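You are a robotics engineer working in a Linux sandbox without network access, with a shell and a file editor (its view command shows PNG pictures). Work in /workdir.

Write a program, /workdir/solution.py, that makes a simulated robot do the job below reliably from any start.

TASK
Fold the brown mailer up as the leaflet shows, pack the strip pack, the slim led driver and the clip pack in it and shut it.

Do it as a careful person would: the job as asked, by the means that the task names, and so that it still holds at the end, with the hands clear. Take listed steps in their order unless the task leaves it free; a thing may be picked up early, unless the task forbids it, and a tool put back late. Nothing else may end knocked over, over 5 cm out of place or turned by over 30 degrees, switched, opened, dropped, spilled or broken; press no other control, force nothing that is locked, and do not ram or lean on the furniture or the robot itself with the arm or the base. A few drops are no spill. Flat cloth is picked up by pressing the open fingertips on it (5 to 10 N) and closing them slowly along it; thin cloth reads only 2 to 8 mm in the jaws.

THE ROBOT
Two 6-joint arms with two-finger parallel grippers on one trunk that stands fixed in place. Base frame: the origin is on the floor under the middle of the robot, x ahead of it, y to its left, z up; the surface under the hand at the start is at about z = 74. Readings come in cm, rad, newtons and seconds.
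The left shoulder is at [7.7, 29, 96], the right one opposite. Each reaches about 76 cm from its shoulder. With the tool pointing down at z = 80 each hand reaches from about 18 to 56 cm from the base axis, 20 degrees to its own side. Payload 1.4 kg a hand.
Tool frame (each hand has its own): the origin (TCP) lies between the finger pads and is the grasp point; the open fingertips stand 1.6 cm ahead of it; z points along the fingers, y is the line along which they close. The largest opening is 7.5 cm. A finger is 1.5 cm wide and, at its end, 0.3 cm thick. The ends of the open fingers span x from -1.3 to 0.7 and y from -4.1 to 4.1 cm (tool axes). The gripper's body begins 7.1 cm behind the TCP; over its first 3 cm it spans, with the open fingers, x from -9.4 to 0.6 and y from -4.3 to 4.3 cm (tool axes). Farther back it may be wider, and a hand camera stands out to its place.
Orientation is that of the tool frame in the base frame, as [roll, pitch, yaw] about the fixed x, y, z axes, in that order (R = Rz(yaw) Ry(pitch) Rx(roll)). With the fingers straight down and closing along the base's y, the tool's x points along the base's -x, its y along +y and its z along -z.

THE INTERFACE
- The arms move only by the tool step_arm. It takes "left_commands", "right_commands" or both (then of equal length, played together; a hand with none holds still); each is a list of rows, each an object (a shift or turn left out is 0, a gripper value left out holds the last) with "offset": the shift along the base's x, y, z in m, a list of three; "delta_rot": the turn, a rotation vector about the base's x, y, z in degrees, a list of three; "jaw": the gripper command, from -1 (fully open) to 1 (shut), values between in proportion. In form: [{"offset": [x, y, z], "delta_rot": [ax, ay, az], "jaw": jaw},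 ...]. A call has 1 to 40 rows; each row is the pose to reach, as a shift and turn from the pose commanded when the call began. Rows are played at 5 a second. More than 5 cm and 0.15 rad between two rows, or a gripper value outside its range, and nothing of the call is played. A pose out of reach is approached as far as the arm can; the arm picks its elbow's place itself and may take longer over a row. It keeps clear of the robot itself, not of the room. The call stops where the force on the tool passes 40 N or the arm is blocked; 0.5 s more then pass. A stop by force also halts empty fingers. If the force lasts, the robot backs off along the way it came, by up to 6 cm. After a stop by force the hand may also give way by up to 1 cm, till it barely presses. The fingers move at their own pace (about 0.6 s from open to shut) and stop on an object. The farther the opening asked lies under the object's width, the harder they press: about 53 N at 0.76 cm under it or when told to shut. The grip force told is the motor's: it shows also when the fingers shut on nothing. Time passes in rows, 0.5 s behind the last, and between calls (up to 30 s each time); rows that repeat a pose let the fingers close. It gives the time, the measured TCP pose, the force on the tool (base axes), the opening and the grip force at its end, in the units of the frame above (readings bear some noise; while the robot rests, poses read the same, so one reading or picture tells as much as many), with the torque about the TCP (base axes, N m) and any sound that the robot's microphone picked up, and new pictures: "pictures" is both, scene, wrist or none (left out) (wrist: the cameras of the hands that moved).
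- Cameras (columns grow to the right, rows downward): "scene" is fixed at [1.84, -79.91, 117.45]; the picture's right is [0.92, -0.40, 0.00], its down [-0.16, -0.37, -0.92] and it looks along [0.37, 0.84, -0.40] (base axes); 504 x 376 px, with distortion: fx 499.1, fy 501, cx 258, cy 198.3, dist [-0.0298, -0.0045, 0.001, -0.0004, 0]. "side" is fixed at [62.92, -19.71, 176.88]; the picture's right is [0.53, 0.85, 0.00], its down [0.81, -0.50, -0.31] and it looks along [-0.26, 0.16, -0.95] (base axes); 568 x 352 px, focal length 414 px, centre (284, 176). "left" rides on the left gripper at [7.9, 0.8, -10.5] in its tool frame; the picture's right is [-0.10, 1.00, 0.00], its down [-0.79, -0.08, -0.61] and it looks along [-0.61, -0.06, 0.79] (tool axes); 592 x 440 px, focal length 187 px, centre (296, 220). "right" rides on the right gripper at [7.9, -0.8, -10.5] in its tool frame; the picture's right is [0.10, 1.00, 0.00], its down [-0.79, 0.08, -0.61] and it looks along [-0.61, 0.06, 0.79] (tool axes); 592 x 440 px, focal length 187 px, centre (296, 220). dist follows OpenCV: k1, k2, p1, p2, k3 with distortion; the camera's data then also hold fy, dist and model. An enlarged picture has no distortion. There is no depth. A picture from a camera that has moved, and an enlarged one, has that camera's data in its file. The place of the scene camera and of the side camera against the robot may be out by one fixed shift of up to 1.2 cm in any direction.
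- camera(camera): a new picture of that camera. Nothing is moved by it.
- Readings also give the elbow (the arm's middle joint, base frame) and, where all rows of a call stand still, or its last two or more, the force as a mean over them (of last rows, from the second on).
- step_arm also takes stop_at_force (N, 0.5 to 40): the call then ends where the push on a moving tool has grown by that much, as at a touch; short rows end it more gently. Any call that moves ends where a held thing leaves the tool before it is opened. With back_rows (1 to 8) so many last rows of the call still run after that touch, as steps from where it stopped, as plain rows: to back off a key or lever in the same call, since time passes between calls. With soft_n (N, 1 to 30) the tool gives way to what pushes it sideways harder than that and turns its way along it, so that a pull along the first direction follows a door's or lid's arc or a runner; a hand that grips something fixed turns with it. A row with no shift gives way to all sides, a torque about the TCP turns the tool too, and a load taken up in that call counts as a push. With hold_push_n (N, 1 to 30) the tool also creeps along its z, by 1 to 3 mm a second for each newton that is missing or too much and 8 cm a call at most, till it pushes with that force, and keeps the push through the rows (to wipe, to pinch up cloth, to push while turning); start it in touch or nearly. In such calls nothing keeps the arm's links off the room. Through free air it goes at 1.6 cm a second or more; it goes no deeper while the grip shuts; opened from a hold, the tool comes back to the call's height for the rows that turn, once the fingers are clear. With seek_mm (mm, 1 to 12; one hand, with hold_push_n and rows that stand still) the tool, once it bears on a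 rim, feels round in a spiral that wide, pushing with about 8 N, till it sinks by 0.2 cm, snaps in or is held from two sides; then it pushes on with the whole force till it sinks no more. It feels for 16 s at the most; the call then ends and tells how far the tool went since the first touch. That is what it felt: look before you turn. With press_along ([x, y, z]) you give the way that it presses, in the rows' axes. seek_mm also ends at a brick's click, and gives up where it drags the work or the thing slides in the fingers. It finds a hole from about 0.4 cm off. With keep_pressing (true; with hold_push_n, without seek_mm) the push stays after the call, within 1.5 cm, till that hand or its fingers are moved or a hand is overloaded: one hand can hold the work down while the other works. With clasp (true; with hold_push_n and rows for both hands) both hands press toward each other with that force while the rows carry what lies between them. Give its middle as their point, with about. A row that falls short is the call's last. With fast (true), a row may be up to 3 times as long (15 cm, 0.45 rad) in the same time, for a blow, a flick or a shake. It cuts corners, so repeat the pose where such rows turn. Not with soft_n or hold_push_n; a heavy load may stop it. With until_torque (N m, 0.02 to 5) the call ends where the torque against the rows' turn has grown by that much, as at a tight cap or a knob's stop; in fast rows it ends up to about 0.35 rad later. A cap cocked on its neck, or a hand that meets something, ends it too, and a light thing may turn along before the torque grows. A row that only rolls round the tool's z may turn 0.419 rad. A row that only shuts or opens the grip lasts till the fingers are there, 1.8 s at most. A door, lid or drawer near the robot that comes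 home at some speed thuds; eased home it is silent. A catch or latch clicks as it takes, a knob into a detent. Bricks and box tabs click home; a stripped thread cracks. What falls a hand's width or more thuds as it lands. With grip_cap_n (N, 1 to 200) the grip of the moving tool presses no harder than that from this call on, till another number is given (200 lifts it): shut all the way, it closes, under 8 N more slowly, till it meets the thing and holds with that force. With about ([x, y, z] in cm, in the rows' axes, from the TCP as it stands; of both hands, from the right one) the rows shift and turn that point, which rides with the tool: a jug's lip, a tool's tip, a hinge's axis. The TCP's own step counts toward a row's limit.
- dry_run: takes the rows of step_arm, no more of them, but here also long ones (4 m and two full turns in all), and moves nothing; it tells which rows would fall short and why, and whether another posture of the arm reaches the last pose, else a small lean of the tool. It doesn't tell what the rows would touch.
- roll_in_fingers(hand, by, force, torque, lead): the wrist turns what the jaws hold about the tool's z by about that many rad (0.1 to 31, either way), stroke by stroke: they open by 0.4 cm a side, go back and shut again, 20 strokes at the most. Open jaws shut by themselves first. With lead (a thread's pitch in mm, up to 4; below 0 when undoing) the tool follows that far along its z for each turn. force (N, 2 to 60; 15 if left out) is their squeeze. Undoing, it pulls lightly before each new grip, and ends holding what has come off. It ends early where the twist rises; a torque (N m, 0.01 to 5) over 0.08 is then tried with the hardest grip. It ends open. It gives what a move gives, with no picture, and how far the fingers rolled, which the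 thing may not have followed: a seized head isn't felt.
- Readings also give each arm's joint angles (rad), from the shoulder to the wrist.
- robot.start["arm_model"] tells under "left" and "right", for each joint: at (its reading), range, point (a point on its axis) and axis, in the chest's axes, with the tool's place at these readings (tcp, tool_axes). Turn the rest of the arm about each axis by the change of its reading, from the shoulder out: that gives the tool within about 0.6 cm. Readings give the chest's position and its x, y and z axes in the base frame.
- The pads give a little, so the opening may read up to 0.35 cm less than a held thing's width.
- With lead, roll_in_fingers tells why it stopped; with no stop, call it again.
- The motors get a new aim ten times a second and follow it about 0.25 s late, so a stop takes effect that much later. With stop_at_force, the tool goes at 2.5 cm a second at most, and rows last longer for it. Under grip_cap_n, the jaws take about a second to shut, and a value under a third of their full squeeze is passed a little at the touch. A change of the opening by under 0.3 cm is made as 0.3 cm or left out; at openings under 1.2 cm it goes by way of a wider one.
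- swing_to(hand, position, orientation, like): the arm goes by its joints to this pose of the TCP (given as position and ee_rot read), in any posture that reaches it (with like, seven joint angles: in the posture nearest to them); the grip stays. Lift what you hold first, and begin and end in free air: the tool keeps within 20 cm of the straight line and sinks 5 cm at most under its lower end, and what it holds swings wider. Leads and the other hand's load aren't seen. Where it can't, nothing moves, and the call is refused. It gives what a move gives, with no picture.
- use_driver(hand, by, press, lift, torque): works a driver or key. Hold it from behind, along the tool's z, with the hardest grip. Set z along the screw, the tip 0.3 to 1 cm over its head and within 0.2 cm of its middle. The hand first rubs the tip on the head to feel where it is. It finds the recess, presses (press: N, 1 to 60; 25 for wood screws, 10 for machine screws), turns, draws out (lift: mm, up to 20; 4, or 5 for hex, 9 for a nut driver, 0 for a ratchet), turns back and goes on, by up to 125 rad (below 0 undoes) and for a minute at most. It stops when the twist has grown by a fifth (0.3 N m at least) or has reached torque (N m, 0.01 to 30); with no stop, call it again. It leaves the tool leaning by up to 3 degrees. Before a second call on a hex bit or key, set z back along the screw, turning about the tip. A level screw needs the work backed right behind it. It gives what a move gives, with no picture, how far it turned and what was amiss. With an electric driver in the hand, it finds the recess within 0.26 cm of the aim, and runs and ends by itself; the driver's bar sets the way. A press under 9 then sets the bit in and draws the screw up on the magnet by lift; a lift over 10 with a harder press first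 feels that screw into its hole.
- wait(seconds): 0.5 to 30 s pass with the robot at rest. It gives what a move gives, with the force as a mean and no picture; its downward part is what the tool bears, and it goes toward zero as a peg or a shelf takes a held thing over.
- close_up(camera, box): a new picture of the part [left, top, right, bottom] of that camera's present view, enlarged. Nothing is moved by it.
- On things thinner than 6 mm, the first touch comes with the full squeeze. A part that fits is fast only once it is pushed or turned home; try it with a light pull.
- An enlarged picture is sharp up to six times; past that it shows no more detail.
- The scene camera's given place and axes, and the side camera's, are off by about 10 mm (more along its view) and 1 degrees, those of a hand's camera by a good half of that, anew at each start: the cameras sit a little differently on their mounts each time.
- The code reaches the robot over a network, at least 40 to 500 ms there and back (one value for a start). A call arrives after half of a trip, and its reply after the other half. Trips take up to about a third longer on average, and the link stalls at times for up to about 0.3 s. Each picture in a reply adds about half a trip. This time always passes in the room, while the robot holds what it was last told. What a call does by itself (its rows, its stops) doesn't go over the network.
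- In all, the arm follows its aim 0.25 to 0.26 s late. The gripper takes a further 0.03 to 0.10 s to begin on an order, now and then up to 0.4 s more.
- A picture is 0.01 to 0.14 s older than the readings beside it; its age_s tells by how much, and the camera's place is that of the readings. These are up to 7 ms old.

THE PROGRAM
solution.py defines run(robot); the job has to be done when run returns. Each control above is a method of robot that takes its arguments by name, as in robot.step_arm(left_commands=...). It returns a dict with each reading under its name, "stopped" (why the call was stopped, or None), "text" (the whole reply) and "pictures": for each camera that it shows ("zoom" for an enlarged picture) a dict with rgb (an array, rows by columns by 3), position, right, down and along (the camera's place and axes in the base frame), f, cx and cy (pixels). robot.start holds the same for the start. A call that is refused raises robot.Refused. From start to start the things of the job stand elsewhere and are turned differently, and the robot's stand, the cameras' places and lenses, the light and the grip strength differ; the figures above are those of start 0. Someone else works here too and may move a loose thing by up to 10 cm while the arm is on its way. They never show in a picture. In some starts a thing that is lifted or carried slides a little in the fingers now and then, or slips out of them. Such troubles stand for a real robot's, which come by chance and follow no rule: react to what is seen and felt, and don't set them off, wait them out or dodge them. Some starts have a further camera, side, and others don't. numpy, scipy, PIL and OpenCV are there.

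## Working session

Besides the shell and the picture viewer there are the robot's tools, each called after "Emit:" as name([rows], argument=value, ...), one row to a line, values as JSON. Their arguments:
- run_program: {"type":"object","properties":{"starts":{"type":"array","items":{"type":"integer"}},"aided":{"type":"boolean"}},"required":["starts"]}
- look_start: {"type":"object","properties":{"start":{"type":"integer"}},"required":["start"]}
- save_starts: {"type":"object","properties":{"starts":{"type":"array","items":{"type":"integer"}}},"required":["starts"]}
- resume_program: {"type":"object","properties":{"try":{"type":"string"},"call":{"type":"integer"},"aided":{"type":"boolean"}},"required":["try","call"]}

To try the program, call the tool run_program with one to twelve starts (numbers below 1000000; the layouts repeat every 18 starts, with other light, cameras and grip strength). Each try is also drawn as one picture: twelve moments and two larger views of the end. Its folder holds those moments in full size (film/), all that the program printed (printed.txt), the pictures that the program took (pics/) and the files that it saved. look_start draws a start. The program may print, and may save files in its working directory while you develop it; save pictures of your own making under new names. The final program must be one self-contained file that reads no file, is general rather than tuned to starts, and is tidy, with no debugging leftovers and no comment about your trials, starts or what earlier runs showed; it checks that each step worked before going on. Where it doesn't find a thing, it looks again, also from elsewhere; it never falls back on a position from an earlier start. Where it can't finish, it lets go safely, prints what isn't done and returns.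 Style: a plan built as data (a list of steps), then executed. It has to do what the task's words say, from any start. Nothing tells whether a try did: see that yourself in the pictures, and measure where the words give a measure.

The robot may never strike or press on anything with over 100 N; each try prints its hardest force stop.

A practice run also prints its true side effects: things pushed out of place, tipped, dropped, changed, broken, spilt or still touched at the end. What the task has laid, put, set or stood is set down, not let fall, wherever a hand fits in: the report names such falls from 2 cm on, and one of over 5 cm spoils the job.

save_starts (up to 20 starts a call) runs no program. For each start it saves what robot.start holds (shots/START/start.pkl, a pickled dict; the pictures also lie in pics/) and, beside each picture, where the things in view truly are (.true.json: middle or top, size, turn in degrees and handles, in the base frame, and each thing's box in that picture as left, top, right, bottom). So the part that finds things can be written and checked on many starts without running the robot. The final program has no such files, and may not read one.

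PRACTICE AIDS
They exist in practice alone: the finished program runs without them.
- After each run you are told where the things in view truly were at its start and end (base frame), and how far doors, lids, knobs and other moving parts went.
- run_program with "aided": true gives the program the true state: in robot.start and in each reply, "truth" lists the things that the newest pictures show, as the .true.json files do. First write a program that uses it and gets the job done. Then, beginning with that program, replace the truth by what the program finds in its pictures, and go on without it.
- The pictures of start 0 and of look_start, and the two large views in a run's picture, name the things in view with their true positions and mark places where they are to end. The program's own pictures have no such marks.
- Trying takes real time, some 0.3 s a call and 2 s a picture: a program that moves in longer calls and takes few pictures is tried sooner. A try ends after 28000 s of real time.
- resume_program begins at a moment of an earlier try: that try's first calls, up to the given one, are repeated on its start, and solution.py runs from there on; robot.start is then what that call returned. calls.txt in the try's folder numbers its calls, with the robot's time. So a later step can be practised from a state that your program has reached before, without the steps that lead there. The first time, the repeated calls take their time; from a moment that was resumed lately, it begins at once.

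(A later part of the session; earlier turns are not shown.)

```bash
cd /workdir && ./F 084_start27 "raise the back wall" zzzz 230 | head -40; echo ------; ./F 084_start15 "hold both walls" zzzz 230 | head -70
```

```text
=== call 74, 104 s: raise the back wall
#75 107s take_back_ear:1067 L[9.2 17.0 4.5] lag[-0.1 0.2 0.0] F[-4 2 2] w3.04 R[7.9 3.2 10.0] lag[-0.1 0.2 -0.0] F[-3 0 -0] w0.00 
  LOOK look:1061 0.4s err[-0.07 -0.16 0.26] Lbe -0/0 
#78 111s take_back_ear:1070 R[7.9 3.3 -0.1] lag[-0.1 0.3 0.6] F[-10 2 29] w0.00 
#79 114s pry_ear:1035 L[9.2 14.2 0.3] lag[-0.1 -0.0 0.2] F[-2 2 2] w3.94 
#80 117s pry_ear:1037 L[9.8 10.0 0.9] lag[-0.0 0.2 -0.2] F[-2 1 -1] w3.94 
#81 119s pry_ear:1041 L[9.5 10.2 4.4] lag[0.2 -0.4 0.4] F[-7 4 0] w3.94 
#82 121s take_back_ear:1074 L[9.0 17.0 4.0] lag[-0.3 0.2 -0.4] F[0 -0 -2] w3.04 
  LOOK look:1061 0.4s err[0.15 -0.10 0.29] Lbe -1/0 
#85 125s scoop_ear:1048 L[9.1 10.3 2.9] lag[-0.2 0.0 0.2] F[-3 1 0] w2.96 
#86 126s scoop_ear:1050 L[9.0 10.9 1.7] F[-5 2 2] w1.17 
#87 127s scoop_ear:1051/grip:739 L[9.1 10.9 1.8] F[-2 0 1] w0.00 
#88 128s scoop_ear:1053/let_go:748 L[8.9 10.9 1.7] lag[-0.2 -0.0 -0.0] F[2 -1 -1] w3.00 
#89 130s scoop_ear:1053/let_go:749 L[10.3 15.7 6.4] lag[0.1 -0.1 -0.2] F[-4 0 0] w3.00 
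#90 131s take_back_ear:1077 R[8.0 3.2 10.8] F[1 1 -2] w0.00 
#91 132s take_back_ear:1067 L[9.2 16.7 4.3] lag[-0.1 -0.1 -0.2] F[5 -2 -3] w3.00 R[8.0 3.0 10.1] F[-1 -0 1] w0.00 
  LOOK look:1061 0.4s err[0.01 -0.10 0.26] Lbe -0/0 
#94 136s take_back_ear:1070 R[7.8 3.1 -0.0] lag[-0.2 0.1 0.7] F[-8 1 29] w0.00 
#95 139s pry_ear:1035 L[9.2 14.2 0.1] F[-1 1 2] w4.02 
#96 142s pry_ear:1037 L[9.3 11.9 0.1] lag[-0.7 2.5 -0.9] F[5 3 -1] w4.06 
#97 146s pry_ear:1040 L[9.8 7.7 4.4] F[3 -2 0] w4.02 
#98 148s pry_ear:1041 L[8.9 12.8 3.3] lag[-0.4 0.2 -0.5] F[-1 1 -3] w4.02 
#99 150s take_back_ear:1074 L[9.2 16.9 4.3] lag[-0.1 0.1 -0.2] F[3 -2 -2] w3.00 
  LOOK look:1061 0.4s err[0.03 -0.05 0.35] Lbe -0/0 
#102 152s take_back_ear:1077 R[7.8 3.2 10.8] lag[-0.1 0.1 -0.2] F[-0 -0 -3] w0.00 
#103 153s take_back_ear:1067 L[9.3 17.0 4.3] lag[-0.0 0.2 -0.2] F[-1 1 -0] w3.00 R[8.0 3.2 10.1] lag[0.0 0.2 0.1] F[-1 -0 1] w0.00 
  LOOK look:1061 0.4s err[0.01 -0.07 0.30] Lbe -0/0 
#106 156s take_back_ear:1070 R[7.8 3.3 -0.0] lag[-0.2 0.3 0.7] F[-9 1 29] w0.00 
#107 159s pry_ear:1035 L[9.1 14.3 0.1] lag[-0.2 0.0 0.1] F[-3 2 1] w4.02 
#108 162s pry_ear:1037 L[9.7 10.4 0.6] lag[-0.1 0.2 -0.2] F[-1 1 -0] w4.02 
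#109 165s pry_ear:1041 L[9.2 10.9 3.8] lag[-0.2 -0.1 -0.1] F[-6 5 -1] w4.02 
#110 166s take_back_ear:1074 L[9.0 17.0 4.0] lag[-0.3 0.2 -0.5] F[-0 -1 -3] w3.00 
  LOOK look:1061 0.4s err[0.01 -0.06 0.21] Lbe -0/0 
#113 170s scoop_ear:1048 L[9.1 10.3 2.8] lag[-0.2 0.0 0.1] F[-4 2 1] w3.00 
#114 171s scoop_ear:1050 L[9.0 11.0 1.8] lag[-0.0 0.0 0.2] F[-1 0 1] w1.21 
#115 172s scoop_ear:1051/grip:739 L[9.0 11.0 1.7] F[-4 1 1] w0.00 
#116 174s scoop_ear:1053/let_go:748 L[9.0 11.0 1.7] F[-1 0 0] w3.00 
#117 175s scoop_ear:1053/let_go:749 L[10.2 16.0 6.3] lag[0.0 0.1 -0.3] F[-2 -1 -2] w3.00 
#118 176s take_back_ear:1077 R[7.7 3.4 10.8] lag[-0.1 0.1 -0.2] F[1 -0 -1] w0.00 
#119 177s take_back_ear:1067 L[9.3 16.7 4.5] F[4 -2 -2] w3.00 R[7.9 3.2 10.1] lag[-0.1 0.2 0.1] F[-0 -1 2] w0.00 
------
=== call 190, 322 s: hold both walls
#191 324s hold_both_walls:1239 L[14.4 7.4 15.6] F[-7 0 0] w0.00 
#192 327s hold_both_walls:1240 L[7.5 7.4 17.3] lag[-0.1 0.1 -0.2] F[4 1 -1] w0.00 back=88
#193 328s hold_both_walls:1241 L[8.4 13.6 20.2] lag[-0.1 0.2 -0.3] F[1 0 -1] w0.00 
#194 330s hold_both_walls:1242 L[-6.9 15.0 20.9] F[3 1 1] w0.00 
  LOOK hold_both_walls:1243 0.2s err[-0.14 0.16 0.03] back 88/88 front 88/88 
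#197 333s hold_both_walls:1246 L[0.4 9.6 8.2] F[-2 2 -1] w3.50 
#198 335s hold_both_walls:1247 L[0.3 9.6 1.3] lag[-0.2 0.1 0.1] F[1 -0 1] w3.50 
#199 336s hold_both_walls:1248/grip:739 L[0.3 9.6 1.3] F[-1 0 1] w0.23 Lfe=89
#200 338s hold_both_walls:1249/let_go:748 R[-5.9 4.7 2.7] F[-1 2 1] w3.04 
#201 339s hold_both_walls:1249/let_go:749 R[-6.1 8.5 8.5] lag[-0.0 -0.1 -0.2] F[3 -2 -1] w3.04 
=== call 202, 340 s: lock the right side
#203 344s lock_side:1310 R[-7.0 14.9 20.8] lag[0.0 -0.1 -0.2] F[1 -1 -2] w0.00 
  LOOK lock_side:1312 0.2s err[0.06 0.00 -0.04] back 88/88 
#206 346s raise_side:1262 L[0.3 9.5 3.5] lag[-0.3 0.2 -0.2] F[0 1 -2] w0.23 R[-2.5 26.9 5.8] lag[-0.0 -0.1 -0.2] F[-4 -2 2] w0.00 
#207 348s raise_side:1263 R[-2.3 22.3 0.6] lag[0.2 0.3 -0.3] F[0 3 3] w0.00 box[-0.1 0.9 -0.0] Router=2 Lfe=90 Lbe=90
#208 350s raise_side:1264 L[0.6 10.0 1.3] lag[-0.1 0.7 0.1] F[-1 4 4] w0.23 R[-1.1 21.2 3.1] lag[0.2 0.4 -0.4] F[-1 2 0] w0.00 box[0.4 1.1 0.7] Router=9 Lfe=93 Rtop=9 Rinner=9 Lbe=93
#209 351s raise_side:1265 R[-1.2 18.0 8.3] lag[0.2 0.2 -0.2] F[1 2 -2] w0.00 box[0.3 0.8 0.9] Router=35
  LOOK lock_side:1315 0.2s err[0.16 0.01 0.17] Router 35/35 
#212 354s roll_side:1275 R[-1.5 9.8 11.6] lag[0.0 0.0 -0.3] F[-3 2 0] w0.00 Router=86 Rtop=6 Rinner=6
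#213 357s roll_side:1279 R[-1.4 7.9 4.8] lag[0.3 -0.5 0.5] F[1 -0 0] w7.03 Router=90 Rtop=74 Rinner=12
#214 360s roll_side:1282 R[-1.2 7.9 3.8] lag[0.1 -0.3 0.1] F[-3 2 3] w4.03 Rtop=100 Rinner=27
#215 362s roll_side:1284 R[-0.9 7.7 1.7] lag[0.4 -0.2 0.3] F[-2 2 3] w4.09 Rinner=47
#216 364s roll_side:1285 R[-0.9 8.6 1.4] lag[0.4 -1.0 0.3] F[-3 8 8] w2.34 Rtop=92 Rinner=71
#217 365s seat_side:1292/grip:739 R[-0.9 8.6 1.4] lag[0.4 -0.9 0.3] F[-3 5 8] w2.21 Rtop=89 Rinner=76
STOPPED lock the right side Trouble('the right inner wall did not roll down')
final {'Router': 89, 'Lfe': 93, 'Louter': 0, 'Rtop': 89, 'Ltop': 0, 'Rbe': 90, 'Rinner': 76, 'Linner': 0, 'Rfe': 90, 'front': 88, 'back': 88, 'Lbe': 93, 'Rwing': 0, 'lid': 0, 'tuck': 0, 'Lwing': 0, 'base': 0}
```

```bash
cd /workdir && ./F 084_start21 "fold the wings" zzzz 260 | head -80; ls runs/084_start21 runs/084_start21/film
```

```text
=== call 380, 644 s: fold the wings
#381 648s fold_wing:1676 R[7.4 13.0 13.0] lag[-0.1 0.1 -0.2] F[2 -0 -1] w0.00 
#382 652s fold_wing:1679 R[3.8 8.7 13.1] lag[-0.0 0.3 -0.5] F[2 2 -1] w5.08 Rwing=89 Lwing=2 st[37.7 0.2 75.1 -96.0 0.0] sl[43.6 2.1 75.2 -91.0 0.0] cl[42.7 -4.4 75.2 179.0 0.0]
#383 654s fold_wing:1679 R[5.5 4.4 13.2] lag[0.3 0.2 -0.1] F[-2 3 2] w1.06 box[-0.3 0.1 -0.8] Rwing=169
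#384 656s fold_wing:1680/grip:739 R[5.6 4.5 13.2] lag[0.3 0.2 0.0] F[-3 2 2] w0.70 box[-0.3 0.1 -1.0] Rwing=172
#385 657s fold_wings:1693/let_go:748 L[5.6 6.6 14.9] F[4 0 -1] w4.01 box[-0.3 0.1 -1.1] 
#386 658s fold_wings:1693/let_go:749 L[5.6 13.7 20.2] lag[-0.1 0.0 -0.3] F[0 0 -2] w4.01 box[-0.3 0.2 -0.9] 
#387 660s fold_wing:1676 L[7.4 12.8 13.1] F[2 -0 -0] w0.00 box[-0.3 0.2 -0.7] 
#388 664s fold_wing:1679 L[3.8 8.7 13.1] lag[0.0 0.3 -0.5] F[1 3 -2] w5.32 box[-1.2 -0.0 1.9] Lwing=93 st[36.8 0.0 75.1 -93.0 0.0] sl[42.6 2.3 75.2 -87.0 0.0] cl[42.0 -4.3 75.2 -177.0 0.0]
#389 666s fold_wing:1679 L[4.9 4.2 13.4] lag[-0.4 0.0 0.0] F[-5 2 0] w1.06 box[-0.8 0.0 0.6] lid=-1 Lwing=172 st[37.3 0.2 75.1 -95.0 0.0] sl[43.1 2.3 75.2 -89.0 0.0] cl[42.4 -4.2 75.1 -179.0 0.0]
#390 668s fold_wing:1680/grip:739 L[5.0 4.3 13.4] lag[-0.4 0.0 0.2] F[-5 1 1] w0.80 box[-0.7 0.1 -0.4] 
#391 671s leave_wing:1686 R[4.1 15.3 15.9] lag[-0.0 -0.1 -0.2] F[-1 -0 -2] w5.21 box[-0.6 0.1 0.0] Rwing=103
#392 674s leave_wing:1686 L[4.1 15.3 16.1] F[-0 1 -2] w5.22 box[-0.3 0.1 -1.8] Lwing=100 st[37.8 0.4 75.1 -97.0 0.0] sl[43.8 2.2 75.2 -91.0 0.0] cl[42.7 -4.3 75.1 179.0 0.0]
#393 677s fold_wings:1697 L[-7.1 14.9 21.0] F[2 0 2] w5.22 R[-7.1 14.9 21.0] F[3 1 1] w5.21 box[-0.3 0.1 -1.8] 
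  LOOK fold_wings:1698 0.2s err[0.22 0.00 -0.33] back 90/90 lid -0/-1 tuck 54/55 Lwing 99/100 Rwing 102/103 
=== call 396, 679 s: shut the lid
#397 683s shut_lid:1705 L[6.6 1.5 4.0] F[5 -1 -2] w0.00 st[37.5 0.4 75.1 -97.0 0.0] sl[43.5 2.2 75.2 -91.0 0.0] cl[42.4 -4.3 75.1 179.0 0.0]
#398 687s shut_lid:1708 R[5.6 -3.0 21.5] lag[-0.2 0.0 0.0] F[-4 3 0] w4.61 
#399 691s shut_lid:1709 R[-1.7 -3.4 13.8] lag[0.2 -0.4 0.4] F[2 -2 4] w5.81 lid=34 tuck=86
#400 693s shut_lid:1715 L[6.5 1.5 3.9] lag[-0.2 -0.0 -0.1] F[4 0 -2] w0.00 R[-2.3 -3.2 12.4] lag[-0.1 -0.2 0.2] F[2 -1 4] w5.14 lid=44 tuck=89
#401 694s shut_lid:1715 L[6.6 1.5 4.0] lag[-0.2 -0.0 -0.1] F[-0 1 -1] w0.00 R[-2.6 -3.1 11.2] lag[-0.4 -0.3 0.0] F[1 -2 3] w4.76 lid=52 tuck=93
#402 695s shut_lid:1715 L[6.6 1.5 4.0] lag[-0.1 -0.0 -0.2] F[1 -0 -2] w0.00 R[-2.7 -3.0 10.4] lag[-0.8 -0.3 -0.2] F[-1 -3 3] w4.27 lid=58 tuck=97
#403 697s shut_lid:1715 L[6.9 1.5 4.0] lag[0.2 -0.0 -0.1] F[1 -1 -2] w0.00 R[-2.7 -3.0 9.6] lag[-0.8 -0.3 -0.2] F[-1 -0 2] w4.58 box[0.4 -0.0 1.1] front=91 lid=62 tuck=94 st[37.9 0.3 75.1 -96.0 0.0] sl[43.9 2.2 75.2 -90.0 0.0] cl[42.9 -4.3 75.1 -180.0 0.0]
#404 698s shut_lid:1715 L[6.9 1.5 4.0] lag[0.5 -0.0 -0.1] F[7 -1 -1] w0.00 R[-2.7 -3.0 8.8] lag[-0.7 -0.3 -0.1] F[-3 0 4] w4.60 box[0.4 -0.0 1.1] lid=66 tuck=96
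#405 704s shut_lid:1720 R[-4.9 -3.3 6.7] lag[0.7 -0.3 0.7] F[-1 1 13] w7.34 box[0.4 -0.0 1.3] lid=87 tuck=42
#406 706s shut_lid:1722 R[-5.2 -3.0 12.7] lag[0.1 -0.0 -0.3] F[-1 -0 -2] w7.36 box[0.1 -0.0 1.9] lid=53 tuck=44
#407 708s shut_lid:1723 L[8.0 9.4 11.9] lag[-0.1 -0.1 -0.3] F[0 -1 -2] w0.00 box[0.1 -0.0 1.9] 
#408 712s shut_lid:1724 L[-7.0 15.0 21.0] F[2 1 1] w0.00 R[-6.9 15.0 20.9] F[-0 -1 -0] w7.36 box[0.1 -0.0 1.7] 
  LOOK shut_lid:1726 0.6s err[0.18 0.04 -0.12] lid 54/52 
STOPPED shut the lid Trouble('the lid did not stay shut')
final {'Louter': 90, 'Lfe': 90, 'Ltop': 93, 'Linner': 86, 'Lbe': 90, 'front': 91, 'Rbe': 90, 'Router': 90, 'Rtop': 89, 'Rinner': 90, 'Rwing': 103, 'back': 91, 'lid': 52, 'Lwing': 100, 'tuck': 45, 'Rfe': 90, 'base': 0}
runs/084_start21:
calls.txt
film
film.png
log.txt
looks.pkl
pics
printed.txt
solution.py
views.pkl

runs/084_start21/film:
00_0s.png
01_31s.png
02_66s.png
03_98s.png
04_123s.png
05_175s.png
06_222s.png
07_308s.png
08_384s.png
09_477s.png
10_657s.png
11_712s.png
```

```bash
cd /workdir && for r in 084_start24 084_start13 084_start17 084_start22 084_start25 081_start5 081_start8 081_start12; do echo "## $r"; ./F $r "shut the lid" "withdraw" 400 | sed 's/ st\[.*//; s/shut_lid:[0-9]*//' | sed -n '3,11p' | cut -c1-190; grep "^final" runs/$r/log.txt | grep -o "'lid': [0-9-]*\|'tuck': [0-9-]*" | tr '\n' ' '; echo; done
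```

```text
## 084_start24
#387 678s  R[5.7 -3.0 21.7] F[-7 3 -1] w4.58 
#388 682s  R[-2.0 -3.2 13.6] lag[-0.2 -0.2 0.1] F[-5 4 1] w5.76 back=91 lid=38 tuck=84
#389 684s  L[6.7 1.5 3.9] F[5 -1 -2] w0.00 R[-2.6 -3.1 12.3] lag[-0.4 -0.1 0.1] F[2 -2 4] w5.11 lid=45 tuck=88
#390 685s  L[6.7 1.5 3.9] F[4 -2 -3] w0.00 R[-2.6 -3.0 11.0] lag[-0.7 -0.1 -0.3] F[0 -2 2] w4.73 lid=52 tuck=97
#391 687s  L[6.7 1.5 4.0] lag[0.2 -0.1 -0.1] F[4 -1 -2] w0.00 R[-2.6 -2.9 10.3] lag[-1.0 0.0 -0.5] F[-1 -2 2] w4.56 lid=56 tuck=102
#392 688s  L[6.7 1.5 4.0] lag[0.2 -0.0 -0.2] F[4 -2 -2] w0.00 R[-2.7 -2.9 9.8] lag[-0.8 0.0 -0.3] F[-2 -2 5] w4.56 lid=58 front=90
#393 689s  L[6.7 1.5 4.0] lag[0.3 0.0 -0.1] F[5 -2 -3] w0.00 R[-2.6 -3.0 9.0] lag[-0.5 0.0 -0.0] F[-3 1 6] w4.63 lid=62 tuck=108 cl[43.4 -4.0 75.1 4.0 0.0]
#394 696s  R[-4.6 -3.4 6.5] lag[1.0 -0.4 0.5] F[1 -0 4] w7.42 box[0.1 0.1 1.3] lid=89 tuck=91
#395 698s  R[-5.3 -2.9 12.8] lag[0.0 0.1 -0.2] F[-0 -1 -2] w7.42 
'lid': 89 'tuck': 91 
## 084_start13
#337 560s  R[5.7 -3.2 21.5] lag[-0.1 -0.2 -0.0] F[-5 3 -2] w4.56 
#338 564s  R[-1.5 -3.5 13.9] lag[0.4 -0.5 0.5] F[-2 3 6] w5.78 lid=30 tuck=96
#339 566s  L[6.6 1.6 3.9] F[3 1 -1] w0.00 R[-2.2 -3.4 12.4] lag[0.0 -0.4 0.2] F[2 -3 4] w5.09 box[-0.4 -0.0 0.4] lid=41 tuck=101
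#340 567s  L[6.6 1.5 3.9] lag[-0.1 0.1 -0.2] F[2 -1 -1] w0.00 R[-2.3 -3.3 11.3] lag[-0.1 -0.6 0.1] F[1 -4 4] w4.64 lid=50 tuck=107
#341 568s  L[6.6 1.5 3.9] lag[-0.1 0.1 -0.3] F[3 -1 -2] w0.00 R[-2.5 -3.2 10.4] lag[-0.3 -0.8 -0.1] F[-1 -3 3] w4.37 lid=55 tuck=110 sl[43.7 2.2 75.2 89.0 0.0] cl[42.4 -4.4 75.1 -1.0 0.0]
#342 569s  L[6.7 1.5 3.9] lag[-0.0 0.1 -0.3] F[1 -0 -2] w0.00 R[-2.6 -3.2 9.7] lag[-0.4 -0.8 -0.1] F[-3 -2 4] w4.37 lid=60
#343 571s  L[6.8 1.4 4.0] lag[0.2 0.0 -0.3] F[-1 -0 -2] w0.00 R[-2.6 -3.1 8.8] lag[-0.2 -0.7 -0.0] F[-2 -1 3] w4.86 lid=64 cl[42.7 -4.4 75.1 0.0 0.0]
#344 577s  R[-4.4 -3.6 6.5] lag[1.2 -0.6 0.4] F[1 0 5] w7.41 lid=91 tuck=88
#345 579s  R[-5.2 -3.1 12.6] lag[0.1 -0.1 -0.4] F[-1 1 -1] w7.41 
'lid': 91 'tuck': 88 
## 084_start17
#336 551s  R[5.5 -2.9 21.5] lag[-0.2 0.1 -0.0] F[-3 2 -0] w4.56 
#337 555s  R[-2.1 -3.2 13.7] lag[-0.2 -0.2 0.3] F[2 -1 3] w5.76 lid=41 tuck=84
#338 557s  L[6.7 1.5 4.0] F[4 -0 -3] w0.00 R[-2.6 -3.1 12.3] lag[-0.5 -0.1 0.0] F[2 -3 4] w5.08 lid=47 tuck=92
#339 558s  L[6.7 1.5 4.0] F[5 -1 -2] w0.00 R[-2.8 -3.1 11.0] lag[-0.9 -0.1 -0.2] F[-1 -3 3] w4.60 lid=55 tuck=101
#340 559s  L[6.7 1.5 4.0] lag[0.2 -0.0 -0.1] F[3 -0 -2] w0.00 R[-2.7 -3.0 10.4] lag[-1.1 -0.1 -0.4] F[-1 -3 2] w4.40 lid=59 tuck=107
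#341 560s  L[6.7 1.5 4.0] lag[0.3 -0.0 -0.1] F[3 0 -1] w0.00 R[-3.0 -3.0 9.6] lag[-1.1 -0.2 -0.5] F[-2 -3 2] w4.40 lid=64
#342 561s  L[6.7 1.5 4.0] lag[0.4 0.0 -0.1] F[6 -1 -2] w0.00 R[-3.0 -3.0 8.8] lag[-1.0 -0.2 -0.4] F[-4 1 3] w4.72 lid=68
#343 567s  R[-4.8 -3.3 6.6] lag[0.7 -0.3 0.6] F[-3 3 7] w7.44 lid=91 tuck=88
#344 569s  R[-5.2 -2.9 12.8] lag[0.1 0.1 -0.2] F[-0 0 -1] w7.44 
'lid': 91 'tuck': 88 
## 084_start22
#383 760s  R[5.7 -2.8 21.5] lag[-0.1 0.2 -0.1] F[-4 3 -1] w4.62 
#384 764s  R[-1.5 -3.3 14.0] lag[0.3 -0.3 0.6] F[0 -0 5] w5.73 lid=32 tuck=92
#385 766s  L[6.6 1.5 3.8] lag[-0.0 -0.0 -0.2] F[4 -0 -2] w0.00 R[-2.3 -3.2 12.4] lag[-0.2 -0.2 0.2] F[3 -2 2] w5.06 lid=45 tuck=95
#386 768s  L[6.6 1.5 3.9] lag[0.0 -0.0 -0.2] F[3 0 -2] w0.00 R[-2.6 -3.1 11.2] lag[-0.5 -0.3 0.0] F[-0 -3 4] w4.67 lid=53 tuck=100
#387 769s  L[6.7 1.5 3.9] lag[0.1 0.0 -0.3] F[4 -0 -2] w0.00 R[-2.7 -3.1 10.5] lag[-0.9 -0.3 -0.1] F[-1 -4 3] w4.40 lid=58 tuck=104
#388 771s  L[6.8 1.5 4.0] lag[0.3 0.0 -0.3] F[6 -2 -2] w0.00 R[-2.5 -3.1 10.0] lag[-0.6 -0.4 0.2] F[-2 -0 5] w4.42 lid=60 tuck=108 cl[42.0 -4.8 75.1 -4.0 0.0]
#389 772s  L[6.8 1.5 4.0] lag[0.4 0.0 -0.2] F[7 -1 -3] w0.00 R[-2.4 -3.0 8.9] lag[-0.3 -0.4 0.3] F[-2 0 4] w4.75 lid=65 tuck=111
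#390 779s  R[-4.5 -3.4 6.7] lag[1.1 -0.4 0.6] F[0 0 6] w7.44 box[-0.1 0.0 1.5] lid=91 tuck=88
#391 782s  R[-5.1 -3.0 12.9] lag[0.2 -0.0 -0.1] F[-0 -0 -1] w7.44 box[-0.1 0.0 1.5] 
'lid': 91 'tuck': 88 
## 084_start25
#375 614s  R[5.6 -3.2 21.4] lag[-0.2 -0.2 -0.1] F[-5 3 -1] w4.62 
#376 618s  R[-1.5 -3.6 14.2] lag[0.4 -0.6 0.7] F[0 0 5] w5.74 back=91 lid=29 tuck=96
#377 620s  L[6.6 1.5 3.8] lag[-0.1 -0.0 -0.2] F[2 -0 0] w0.00 R[-2.3 -3.4 12.4] lag[-0.1 -0.4 0.1] F[-1 -1 2] w4.93 box[-0.1 -0.1 1.4] lid=44 tuck=100
#378 621s  L[6.6 1.6 3.9] lag[-0.1 0.0 -0.3] F[1 1 -2] w0.00 R[-2.7 -3.3 11.3] lag[-0.5 -0.6 0.1] F[1 -3 2] w4.65 lid=52 tuck=103
#379 622s  L[6.8 1.6 4.0] lag[0.1 0.1 -0.2] F[-0 -0 -2] w0.00 R[-2.5 -3.1 10.5] lag[-0.7 -0.7 -0.0] F[-1 -3 2] w4.37 box[0.1 -0.2 1.5] lid=57 tuck=109
#380 623s  L[6.7 1.4 4.0] lag[0.1 0.0 -0.2] F[5 -1 -2] w0.00 R[-2.5 -3.1 9.7] lag[-0.6 -0.7 -0.0] F[-1 -2 3] w4.43 box[0.2 -0.2 1.6] lid=61 tuck=113 sl[44.2 3.0 75.2 94.0 0.0]
#381 624s  L[6.7 1.5 4.0] lag[0.2 0.0 -0.2] F[6 -2 -2] w0.00 R[-2.6 -3.1 8.9] lag[-0.5 -0.7 0.1] F[-1 -0 3] w4.74 box[0.2 -0.2 1.6] lid=65
#382 631s  R[-4.4 -3.6 6.6] lag[1.1 -0.6 0.5] F[1 0 5] w7.41 box[-0.0 -0.2 1.8] lid=91 tuck=88
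#383 633s  R[-5.2 -3.2 12.8] lag[0.1 -0.2 -0.2] F[-1 1 -2] w7.41 box[-0.0 -0.2 1.7] 
'lid': 91 'tuck': 88 
## 081_start5
#360 604s  R[5.6 -2.8 21.7] lag[-0.2 0.2 0.1] F[-6 4 -2] w4.64 
#361 608s  R[-1.4 -3.3 14.1] lag[0.4 -0.3 0.6] F[-0 0 6] w5.77 lid=30 tuck=96
#362 610s  L[6.5 1.6 4.0] F[5 -0 -3] w0.00 R[-2.3 -3.2 12.4] lag[-0.1 -0.2 0.1] F[2 -2 3] w5.07 lid=43 tuck=99
#363 611s  L[6.6 1.5 4.0] F[-2 0 -0] w0.00 R[-2.6 -3.1 11.2] lag[-0.4 -0.2 0.0] F[1 -4 2] w4.72 lid=52 tuck=103
#364 612s  L[6.7 1.5 4.1] F[0 -0 -0] w0.00 R[-2.5 -3.1 10.4] lag[-0.6 -0.3 -0.2] F[-2 1 3] w4.45 lid=57 tuck=109
#365 614s  L[6.8 1.4 4.0] lag[0.2 0.1 0.1] F[6 0 -1] w0.00 R[-2.6 -3.0 9.7] lag[-0.6 -0.3 -0.2] F[-2 -3 3] w4.45 box[0.3 -0.0 0.8] lid=62 tuck=110 cl[43.1 -3.7 75.1 -1.0 0.0]
#366 615s  L[6.8 1.5 4.0] lag[0.4 0.0 0.1] F[6 -0 -1] w0.00 R[-2.7 -3.0 8.9] lag[-0.6 -0.3 -0.0] F[-1 -2 2] w4.76 box[0.3 -0.0 0.8] lid=66
#367 621s  R[-4.7 -3.4 6.6] lag[0.9 -0.4 0.5] F[1 -1 6] w7.45 box[0.2 0.0 1.3] lid=91 tuck=88
#368 623s  R[-5.3 -2.9 12.9] F[1 -1 -2] w7.41 
'lid': 91 'tuck': 88 
## 081_start8
#338 652s  R[5.6 -2.9 21.6] F[-6 3 -2] w4.55 box[-0.3 -0.1 0.8] 
#339 656s  R[-2.0 -3.2 13.7] lag[-0.1 -0.2 0.3] F[-0 -2 3] w5.75 box[-0.3 -0.1 0.9] lid=38 tuck=90
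#340 658s  L[6.6 1.5 4.0] F[-2 -1 1] w0.00 R[-2.5 -3.1 12.3] lag[-0.3 -0.1 0.0] F[1 -2 4] w5.08 lid=45 tuck=97
#341 659s  L[6.7 1.6 4.0] F[4 -1 -1] w0.00 R[-2.7 -3.1 11.1] lag[-0.7 -0.2 -0.2] F[-0 -3 2] w4.69 lid=54 tuck=103
#342 661s  L[6.6 1.5 4.0] F[5 -1 -1] w0.00 R[-2.7 -3.1 10.4] lag[-1.0 -0.2 -0.3] F[-1 -3 2] w4.42 lid=58 tuck=109
#343 662s  L[6.7 1.5 4.0] lag[0.2 0.1 -0.0] F[5 -1 -1] w0.00 R[-2.8 -3.1 9.6] lag[-0.9 -0.3 -0.4] F[-2 -3 1] w4.42 lid=63 tuck=110
#344 663s  L[6.7 1.5 4.0] lag[0.3 0.1 -0.1] F[1 1 -1] w0.00 R[-2.9 -3.1 8.8] lag[-0.9 -0.3 -0.4] F[-2 -3 2] w4.74 lid=68
#345 670s  R[-4.6 -3.6 6.7] lag[1.0 -0.6 0.7] F[1 0 7] w7.43 lid=91 tuck=88
#346 672s  R[-5.1 -3.1 12.8] lag[0.2 -0.1 -0.2] F[0 0 -1] w7.43 
'lid': 91 'tuck': 88 
## 081_start12
#380 670s  R[5.6 -2.9 21.6] F[-5 3 -2] w4.65 
#381 674s  R[-1.6 -3.4 14.0] lag[0.2 -0.4 0.5] F[1 -1 4] w5.75 back=91 lid=33 tuck=88
#382 675s  L[6.5 1.6 3.9] F[3 0 -1] w0.00 R[-2.3 -3.3 12.5] lag[-0.1 -0.3 0.2] F[1 -3 4] w5.08 lid=44 tuck=91
#383 677s  L[6.7 1.5 4.0] F[-0 -1 -1] w0.00 R[-2.6 -3.2 11.2] lag[-0.4 -0.4 0.0] F[-1 -3 3] w4.60 lid=54 tuck=96
#384 678s  L[6.7 1.5 4.0] F[4 -1 -2] w0.00 R[-2.5 -3.0 10.6] lag[-0.7 -0.4 -0.0] F[-0 -2 2] w4.45 lid=57 tuck=100
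#385 680s  L[6.8 1.5 4.0] lag[0.2 0.1 -0.1] F[5 -0 -2] w0.00 R[-2.5 -3.0 10.0] lag[-0.6 -0.4 0.3] F[-5 0 12] w4.50 front=91 lid=59 tuck=103
#386 681s  L[6.8 1.5 4.0] lag[0.4 0.0 -0.1] F[7 -0 -2] w0.00 R[-2.5 -3.1 8.8] lag[-0.4 -0.5 0.3] F[-3 1 5] w4.58 box[0.3 -0.0 0.7] lid=66 tuck=107
#387 687s  R[-4.7 -3.4 6.5] lag[0.9 -0.4 0.5] F[1 0 5] w7.42 front=89 lid=91 tuck=88
#388 690s  R[-5.2 -3.0 12.9] F[1 -1 -2] w7.42 box[0.1 -0.1 1.3] 
'lid': 91 'tuck': 88 
```

```bash
cd /workdir && ./F 084_start27 "raise the back wall" zzzz 230 | tail -n +41 | cut -c1-150 | head -80; tail -5 runs/084_start27/log.txt | cut -c1-300
```

```text
  LOOK look:1061 0.4s err[-0.03 -0.12 0.46] Lbe -0/0 
#122 181s take_back_ear:1070 R[8.0 3.2 0.0] lag[-0.0 0.2 0.7] F[-8 1 28] w0.00 
#123 184s pry_ear:1035 L[9.2 14.3 0.3] lag[-0.1 0.0 0.2] F[-0 0 1] w4.02 
#124 188s pry_ear:1037 L[10.0 9.2 1.4] F[2 -2 1] w4.02 
STOPPED raise the back wall Trouble('a place is out of reach')
final {'Ltop': 0, 'Linner': 0, 'Lfe': 0, 'Louter': 0, 'Rtop': 0, 'Lbe': 0, 'Rinner': 0, 'Router': 0, 'Rfe': 0, 'front': 0, 'Rbe': 0, 'back': 0, 'lid':
#122 181s take_back_ear:1070 R[8.0 3.2 0.0] lag[-0.0 0.2 0.7] F[-8 1 28] w0.00 
#123 184s pry_ear:1035 L[9.2 14.3 0.3] lag[-0.1 0.0 0.2] F[-0 0 1] w4.02 
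#124 188s pry_ear:1037 L[10.0 9.2 1.4] lag[-0.0 0.1 0.1] F[2 -2 1] w4.02 
STOPPED raise the back wall Trouble('a place is out of reach')
final {'Ltop': 0, 'Linner': 0, 'Lfe': 0, 'Louter': 0, 'Rtop': 0, 'Lbe': 0, 'Rinner': 0, 'Router': 0, 'Rfe': 0, 'front': 0, 'Rbe': 0, 'back': 0, 'lid': 0, 'Rwing': 0, 'Lwing': 0, 'base': 0}
```

```bash
cd /workdir && for r in $(ls -d runs/08[0-9]_* runs/07[5-9]_*); do n=$(basename $r); grep -h "pry_ear" $r/log.txt | grep -v dry_run | sed 's/pry_ear:[0-9]*//; s/ [0-9]*s / /; s/ w[0-9.]* / /; s/ st\[.*//; s/ sl\[.*//; s/ cl\[.*//' | awk -v n=$n '{if ($0 ~ /\[(8|9)\.[0-9] 1[34]\.[0-9] (-0|0)\.[0-9]\]/) printf "\n%s %s |", n, $0; else printf " %s |", $0}' | sed 's/#[0-9]* *//g' | cut -c1-260; done | grep -v "^$" | head -70
```

```text
079_start0 R[9.2 14.3 0.3] lag[-0.1 0.0 0.2] F[-1 1 7]  | R[9.4 12.6 0.4] lag[-0.7 2.2 -0.5] F[2 6 4]  | R[10.0 8.9 4.7] lag[-0.0 0.0 -0.1] F[0 1 -1] Rbe=5 | R[9.4 13.3 3.8] lag[0.1 -0.0 -0.1] F[2 -1 -1]  |
079_start0 R[9.2 14.2 0.3] lag[-0.1 -0.1 0.2] F[2 -0 8]  | R[9.4 12.5 0.4] lag[-0.8 2.8 -0.7] F[1 7 2]  | R[9.8 9.3 4.6] lag[-0.3 0.9 -0.3] F[-1 2 0] box[0.2 0.3 0.4] Rbe=64 | R[9.3 13.4 3.7] lag[-0.1 0.1 -0.2] F[2 -1 -2] box[0.2 0.3 0.2] Rbe=30 |
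079_start14 R[9.2 14.2 0.1] lag[-0.1 -0.0 0.1] F[1 1 1]  | R[9.4 12.8 0.1] lag[-0.8 2.6 -0.6] F[2 6 5]  | R[10.1 8.9 4.7] lag[-0.1 0.0 -0.1] F[1 -1 -2] Rbe=6 | R[9.5 13.4 3.7] lag[0.1 -0.0 -0.1] F[3 -2 -2]  |
079_start14 R[9.2 14.1 0.2] lag[-0.1 -0.1 0.1] F[1 -0 2] box[-0.2 -0.3 0.2]  | R[9.6 12.0 0.3] lag[-0.8 2.5 -0.8] F[-2 7 0] box[0.0 0.4 0.6]  | R[10.2 7.9 4.7] lag[-0.1 0.2 -0.2] F[-0 1 -2] box[0.2 1.1 1.1] Rbe=69 | R[9.3 12.7 3.7] lag[-0.1 0.1 -0.1] F[2 -3 -1
080_start1 R[9.3 14.2 0.4] lag[-0.0 -0.0 0.3] F[-1 1 9]  | R[9.2 12.7 0.4] lag[-0.2 1.9 -0.4] F[3 6 7]  | R[9.7 9.3 4.6] lag[0.1 -0.1 -0.2] F[1 0 -2] Rbe=6 | R[9.3 13.4 3.8] lag[0.0 -0.2 -0.2] F[2 0 -2]  |
080_start1 R[9.3 14.2 0.4] lag[-0.0 -0.0 0.3] F[0 0 10] box[0.3 -0.0 -0.4]  | R[9.2 12.6 0.5] lag[-0.3 2.3 -0.5] F[-3 8 3] box[0.3 -0.0 -0.4]  | R[9.6 9.3 4.6] lag[-0.1 0.4 -0.3] F[-1 1 -1] box[0.4 0.2 0.2] Rbe=66 | R[9.2 13.3 3.9] lag[-0.0 -0.1 -0.1] F[3 -0 -
080_start11 R[9.3 14.2 0.4] lag[-0.0 -0.1 0.3] F[-5 2 4]  | R[9.3 12.5 0.5] lag[-0.3 2.0 -0.3] F[6 4 2]  | R[9.8 8.8 4.7] lag[0.1 -0.1 0.0] F[-5 2 1] box[0.3 0.2 -0.1] Rbe=2 | R[9.3 13.1 3.9] lag[-0.0 -0.1 -0.2] F[4 -1 -2] box[0.3 0.2 -0.1]  |
080_start11 R[9.4 14.1 0.4] lag[0.1 -0.1 0.3] F[-0 0 5]  | R[9.3 12.3 0.5] lag[-0.3 2.4 -0.5] F[3 6 2]  | R[9.6 9.0 4.6] lag[-0.1 0.8 -0.1] F[-6 4 0] box[0.2 0.4 0.6] Rbe=62 | R[9.1 13.0 4.0] lag[-0.2 -0.1 -0.1] F[7 -2 -2] box[0.2 0.4 0.6] Rbe=28 |
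080_start16 R[9.2 14.2 0.2] lag[-0.1 -0.0 0.2] F[-0 0 2]  | R[10.1 10.4 0.9] lag[-0.0 0.3 -0.1] F[-1 2 0]  | R[9.2 10.9 3.8] lag[-0.1 -0.1 -0.1] F[3 -5 -1]  |
080_start16 R[9.2 14.2 0.2] lag[-0.1 -0.1 0.1] F[0 -1 2]  | R[9.4 12.1 0.3] lag[-0.9 2.8 -1.0] F[3 4 -0]  | R[10.1 7.7 4.8] lag[-0.0 -0.1 -0.0] F[0 2 -0] box[0.5 0.7 0.5]  | R[9.3 12.8 3.8] lag[-0.0 0.0 -0.0] F[2 -3 -2] box[0.5 0.7 0.5]  |
080_start16 R[9.3 14.2 0.2] lag[-0.0 -0.0 0.1] F[-2 1 0]  | R[9.3 12.1 0.3] lag[-0.7 2.0 -0.6] F[-2 7 0]  | R[10.2 8.3 4.8] lag[0.2 0.1 0.0] F[-2 3 0] Rbe=4 | R[9.1 12.9 3.7] lag[-0.3 0.1 -0.1] F[2 -2 -1]  |
080_start16 R[9.2 14.4 0.3] lag[-0.1 0.1 0.2] F[0 -1 2]  | R[9.7 11.7 0.4] lag[-0.8 3.1 -1.2] F[3 4 -1] box[0.3 0.4 0.2]  | R[10.3 7.4 4.7] lag[-0.0 0.4 -0.2] F[-1 4 1] box[0.4 1.2 0.9] Rbe=71 | R[9.2 12.5 3.8] lag[-0.2 0.1 -0.1] F[3 -2 -1] box[0.4 1.2 0.9] Rb
080_start7 R[9.3 14.3 0.2] lag[-0.0 0.1 0.2] F[1 1 10] box[0.0 0.4 -0.1]  | R[9.4 12.3 0.4] lag[-0.5 2.9 -0.9] F[3 4 5] box[0.0 0.4 -0.1]  | R[10.0 7.8 5.1] lag[0.1 -0.1 0.0] F[0 0 -1] box[0.1 0.4 -0.3] Rbe=6 | R[9.3 13.0 3.8] lag[0.0 0.1 -0.1] F[0 -4 -2] box[
080_start7 R[9.2 14.1 0.3] lag[-0.1 -0.1 0.2] F[0 2 2] box[0.0 0.4 -0.2]  | R[9.4 12.1 0.4] lag[-0.7 3.6 -1.3] F[-0 8 2] box[0.0 0.4 -0.1]  | R[9.9 7.8 4.9] lag[-0.2 0.5 -0.4] F[-0 4 -0] box[0.1 0.5 -0.1] Rbe=81 | R[9.2 12.7 3.9] lag[-0.1 0.1 -0.1] F[-0 -3 -1]
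081_start10 R[9.2 14.2 0.5] lag[-0.1 -0.1 0.5] F[-0 1 5]  | R[9.3 12.5 0.6] lag[-0.5 2.3 -0.5] F[5 7 4]  | R[10.0 8.9 4.7] lag[0.1 0.1 -0.2] F[-0 0 -1] Rbe=6 | R[9.3 13.0 4.2] lag[0.0 -0.2 -0.0] F[4 -2 -2]  |
081_start10 R[9.2 14.1 0.5] lag[-0.1 -0.1 0.4] F[-3 1 8]  | R[9.3 12.5 0.7] lag[-0.6 2.5 -0.6] F[1 7 2]  | R[9.8 8.9 4.8] lag[-0.1 0.4 -0.1] F[-2 1 -1] Rbe=70 | R[9.4 13.1 4.1] lag[0.1 -0.1 -0.1] F[4 -1 -0] Rbe=34 |
081_start12 L[9.2 14.3 0.4] lag[-0.1 0.0 0.3] F[-1 1 7]  | L[9.3 12.7 0.4] lag[-0.8 2.8 -0.7] F[-0 7 5]  | L[10.0 8.8 4.8] lag[-0.1 0.0 -0.1] F[-1 1 -1] Lbe=8 | L[9.2 13.4 3.9] lag[-0.1 -0.1 -0.1] F[2 -3 -3]  |
081_start12 L[9.2 14.2 0.4] lag[-0.1 -0.1 0.3] F[-0 1 8]  | L[9.3 12.6 0.5] lag[-0.9 3.0 -0.8] F[4 6 4]  | L[10.0 8.9 4.7] lag[-0.1 0.4 -0.2] F[-1 2 -2] Lbe=71 | L[9.3 13.4 3.9] lag[-0.0 0.0 -0.1] F[1 -1 -0] Lbe=34 |
081_start5 R[9.3 14.2 0.4] lag[0.0 -0.0 0.3] F[-0 -0 5]  | R[9.5 12.3 0.5] lag[-0.4 2.1 -0.5] F[-4 7 0]  | R[9.9 8.6 4.8] lag[0.1 0.1 0.0] F[-2 1 -1] box[0.2 0.6 0.6] Rbe=7 | R[9.2 12.8 4.0] lag[-0.1 -0.3 0.0] F[5 -3 -1] box[0.3 0.6 0.6]  |
081_start5 R[9.3 14.2 0.4] lag[-0.0 -0.1 0.3] F[-1 1 5]  | R[9.2 12.2 0.5] lag[-0.7 2.4 -0.6] F[4 5 2]  | R[9.8 8.6 4.5] lag[-0.1 0.4 -0.3] F[-3 2 -1] box[0.2 0.5 0.6] Rbe=66 | R[9.4 12.9 3.9] lag[0.0 -0.0 -0.1] F[3 -2 -1] box[0.2 0.5 0.6] Rbe=32 |
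081_start8 L[9.2 14.1 0.3] lag[-0.1 -0.1 0.2] F[1 0 6]  | L[9.3 12.5 0.4] lag[-0.9 2.5 -0.6] F[2 5 0]  | L[10.2 8.6 4.8] lag[0.1 0.1 -0.1] F[-0 1 -2] Lbe=6 | L[9.3 13.0 3.9] lag[-0.1 -0.2 0.0] F[3 -2 -2]  |
081_start8 L[9.2 14.1 0.3] lag[-0.1 -0.1 0.2] F[-1 1 4]  | L[9.4 12.3 0.4] lag[-0.9 2.7 -0.8] F[-3 8 1]  | L[10.1 8.6 4.7] lag[-0.2 0.4 -0.2] F[0 2 -3] Lbe=70 | L[9.3 13.0 3.9] lag[-0.1 -0.0 0.0] F[3 -3 -1] Lbe=34 |
084_start13 L[9.3 14.2 0.5] lag[-0.0 0.0 0.4] F[-0 1 8]  | L[9.2 12.7 0.5] lag[-0.6 2.3 -0.5] F[-2 7 2]  | L[9.3 10.8 4.6] lag[-0.5 1.9 -0.3] F[-1 7 4] Lbe=47 | L[9.3 13.6 3.9] lag[-0.0 0.1 -0.1] F[4 -2 -1] Lbe=20 |
084_start15 R[9.2 14.2 0.2] lag[-0.1 -0.0 0.2] F[-0 1 4]  | R[9.3 12.5 0.3] lag[-0.7 2.2 -0.6] F[3 4 2]  | R[9.5 10.3 4.4] lag[-0.4 1.6 -0.4] F[1 6 3] Rbe=48 | R[9.3 13.3 3.7] lag[0.0 0.0 -0.2] F[0 -1 -2] Rbe=21 |
084_start17 R[9.2 14.3 0.4] lag[-0.1 0.1 0.3] F[1 -0 8]  | R[9.3 12.6 0.5] lag[-0.8 3.3 -1.0] F[-0 8 0]  | R[9.4 10.3 4.8] lag[-0.6 2.2 -0.3] F[-1 9 4] Rbe=53 | R[9.3 13.3 3.9] lag[-0.0 0.2 -0.1] F[2 -3 -2] Rbe=23 |
084_start21 R[9.2 14.2 0.2] lag[-0.1 -0.0 0.1] F[-1 1 1]  | R[9.3 12.5 0.2] lag[-0.6 2.0 -0.6] F[1 7 -1]  | R[10.0 8.7 4.7] lag[-0.1 -0.1 -0.1] F[0 1 -2]  | R[9.3 13.1 3.8] lag[0.0 -0.1 -0.0] F[0 -1 -2]  |
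084_start21 R[9.3 14.2 0.1] lag[-0.0 -0.0 0.1] F[0 0 1]  | R[9.3 12.5 0.1] lag[-0.7 2.3 -0.7] F[-2 8 1]  | R[10.2 8.6 4.7] lag[0.1 -0.1 -0.0] F[0 -1 -1] box[0.3 0.2 0.1] Rbe=5 | R[9.3 13.2 3.7] lag[0.0 -0.1 -0.0] F[2 -1 -1] box[0.3 0.2 0.1]  |
084_start21 R[9.2 14.1 0.1] lag[-0.1 -0.1 0.1] F[0 1 2]  | R[9.2 12.5 0.1] lag[-0.6 1.8 -0.5] F[0 5 -2]  | R[9.9 9.4 4.4] lag[-0.1 0.4 -0.2] F[-2 3 -1] Rbe=66 | R[9.4 13.2 3.7] lag[0.1 -0.0 -0.1] F[3 -0 -2] Rbe=32 |
084_start22 R[9.3 14.2 0.4] lag[-0.0 0.0 0.3] F[0 1 6]  | R[9.3 12.6 0.5] lag[-0.7 2.4 -0.5] F[1 6 -0]  | R[10.0 8.9 4.7] lag[0.0 0.1 -0.2] F[2 0 -2] Rbe=7 | R[9.4 13.3 3.8] lag[0.0 -0.1 -0.1] F[2 -1 -1]  |
084_start22 R[9.3 14.1 0.4] lag[-0.0 -0.2 0.3] F[-1 0 7]  | R[9.3 12.5 0.5] lag[-0.7 2.5 -0.6] F[-3 8 0]  | R[9.7 8.9 4.6] lag[-0.3 0.4 -0.3] F[1 -0 -1] Rbe=72 | R[9.3 13.2 3.9] lag[0.0 -0.0 -0.1] F[4 -1 -2] Rbe=35 |
084_start24 R[9.5 14.0 0.0] lag[0.2 -0.2 -0.0] F[-1 0 2]  | R[9.4 12.3 0.0] lag[-0.4 1.9 -0.5] F[-2 7 -0]  | R[9.5 10.3 4.1] lag[-0.4 1.7 -0.4] F[0 6 3] Rbe=49 | R[9.6 12.9 3.4] lag[0.3 -0.2 -0.2] F[3 -2 -2] Rbe=22 |
084_start25 R[9.2 14.3 0.3] lag[-0.1 0.0 0.2] F[-1 3 8]  | R[9.3 12.5 0.4] lag[-0.7 3.6 -1.1] F[1 4 2]  | R[10.1 7.9 5.1] lag[0.1 0.0 -0.1] F[1 0 -0] box[0.1 0.4 0.3] Rbe=7 | R[9.3 13.2 4.0] lag[-0.0 0.1 -0.0] F[1 -3 -1] box[0.1 0.4 0.3]  |
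084_start25 R[9.1 14.3 0.3] lag[-0.2 0.1 0.2] F[0 4 7]  | R[9.5 12.4 0.4] lag[-0.6 3.9 -1.3] F[0 9 2] Rbe=5 | R[10.0 8.0 4.9] lag[-0.1 0.5 -0.3] F[-0 1 -3] box[0.2 0.7 -0.3] Rbe=75 | R[9.3 13.0 3.8] lag[-0.0 0.1 -0.2] F[1 -2 -1] box[0.2 0.7 -0.3] Rbe=36 |
084_start27 L[9.2 14.2 0.3] lag[-0.1 -0.0 0.2] F[-2 2 2]  | L[9.8 10.0 0.9] lag[-0.0 0.2 -0.2] F[-2 1 -1]  | L[9.5 10.2 4.4] lag[0.2 -0.4 0.4] F[-7 4 0]  |
084_start27 L[9.2 14.2 0.1] lag[-0.1 -0.1 -0.0] F[-1 1 2]  | L[9.3 11.9 0.1] lag[-0.7 2.5 -0.9] F[5 3 -1]  | L[9.8 7.7 4.4] lag[-0.1 -0.0 -0.1] F[3 -2 0]  | L[8.9 12.8 3.3] lag[-0.4 0.2 -0.5] F[-1 1 -3]  |
084_start27 L[9.1 14.3 0.1] lag[-0.2 0.0 0.1] F[-3 2 1]  | L[9.7 10.4 0.6] lag[-0.1 0.2 -0.2] F[-1 1 -0]  | L[9.2 10.9 3.8] lag[-0.2 -0.1 -0.1] F[-6 5 -1]  |
084_start27 L[9.2 14.3 0.3] lag[-0.1 0.0 0.2] F[-0 0 1]  | L[10.0 9.2 1.4] lag[-0.0 0.1 0.1] F[2 -2 1]  |grep: runs/075_start2/log.txt: No such file or directory
grep: runs/077_start2/log.txt: No such file or directory
```

```bash
cd /workdir && head -12 runs/084_start27/log.txt | cut -c1-200; grep -n "def \|class " dev/harness.py 2>/dev/null | head -30; ls dev
```

```text
#1 2s look_for_blank:781 L[-0.9 14.0 21.9] lag[0.1 0.0 -0.1] F[1 -2 -1] w7.49 R[-1.3 13.8 22.0] lag[-0.3 -0.2 0.0] F[-2 2 -2] w7.49 box[-1.9 -17.4 1.7] st[28.7 -48.2 74.8 161.0 0.0] sl[23.8 23.4 74.9 
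#4 4s calibrate:822 L[1.0 21.9 14.6] lag[-0.2 -0.1 0.2] F[-0 -0 1] w7.49 R[1.1 5.9 14.5] lag[-0.1 -0.1 0.0] F[2 -0 -0] w7.49 box[1.1 -1.4 1.7] 
#7 8s calibrate:822 L[5.6 21.2 7.6] lag[0.0 0.1 -0.1] F[0 -1 1] w7.49 R[5.6 1.6 7.7] lag[-0.1 0.1 -0.0] F[-1 -0 2] w7.49 box[-0.8 0.4 1.8] 
#10 13s calibrate:822 L[-2.6 26.0 5.5] lag[0.1 0.0 -0.2] F[3 -1 -1] w7.49 R[-2.7 6.2 5.7] lag[0.0 0.0 -0.1] F[1 -0 -2] w7.49 box[-0.7 0.5 1.7] 
#13 16s calibrate:822 L[8.2 23.4 12.6] lag[-0.1 -0.1 0.1] F[-2 2 -1] w7.49 R[7.6 4.1 12.4] lag[-0.2 -0.1 -0.1] F[-1 1 -1] w7.49 box[-0.6 0.5 0.8] 
#16 22s calibrate:822 L[1.7 22.8 6.4] lag[0.1 0.0 -0.0] F[-0 0 -1] w7.49 R[1.0 3.1 6.4] lag[-0.0 0.0 0.0] F[1 -0 -1] w7.49 box[-0.8 0.5 0.4] 
#19 26s calibrate:822 L[10.2 25.8 9.8] lag[-0.1 0.1 -0.1] F[1 -0 -0] w7.49 R[9.3 6.4 9.9] lag[-0.0 0.1 0.0] F[0 -0 1] w7.49 box[-0.9 0.7 -0.1] 
#22 30s calibrate:822 L[0.4 19.3 4.7] lag[-0.1 -0.2 0.3] F[-2 1 1] w7.49 R[-0.2 -0.2 4.4] lag[-0.1 0.0 -0.1] F[2 -1 -0] w7.49 box[-0.3 0.5 -0.1] 
left foot [-0.5 -0.2 -0.3] [1.0 -0.4 -0.1] joints [0.2 -0.2 0.5 -5.0 -1.5 2.8] mount [0.59 0.12 -2.77] [-0.4 -1.0 0.3]
right foot [0.5 0.2 -0.3] [0.1 -0.2 -0.0] joints [-0.0 -0.7 0.6 -0.4 1.4 -2.4] mount [0.37 0.20 -0.67] [0.1 -0.2 -0.4]
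gauge [0.46 -0.49 -0.20] blank [33.1 -17.4 1.7]
=== call 25, 32 s: find the things
5:def log(*a):
9:def fmt(a, n=1): return '[' + ' '.join('%.*f' % (n, x) for x in np.ravel(a)) + ']'
12:def short(n): return n.replace('left ', 'L').replace('right ', 'R').replace('front ear', 'fe').replace('back ear', 'be')
15:def panel_name(n):
19:class H:
23:def true_place():
41:def true_angles():
47:def xyz(P): return [P[0, 3], P[1, 3], yaw_of(P)]
50:def note(reply):
56:def where():
65:def h_call(job, control, **k):
75:def changes():
87:def h_travel(job, ways, widths=None, **k):
103:def h_view(job, hand):
112:def h_look(job, *a, **k):
138:def probe(job, hand):
148:def state_key(r): return np.array([r['clock'], *r['left_position'], *r['right_position']])
151:def save(job, number):
160:def restore(robot):
174:def DEFAULTS(): return dict(packed=set(), first_hand='left')
177:def run(robot):
__pycache__
calib.py
card.py
cl.py
clear.py
harness.py
kin.py
lastdefs.py
main.py
mock.py
mock2.py
mot.py
paths.py
rig.py
vw.py
```

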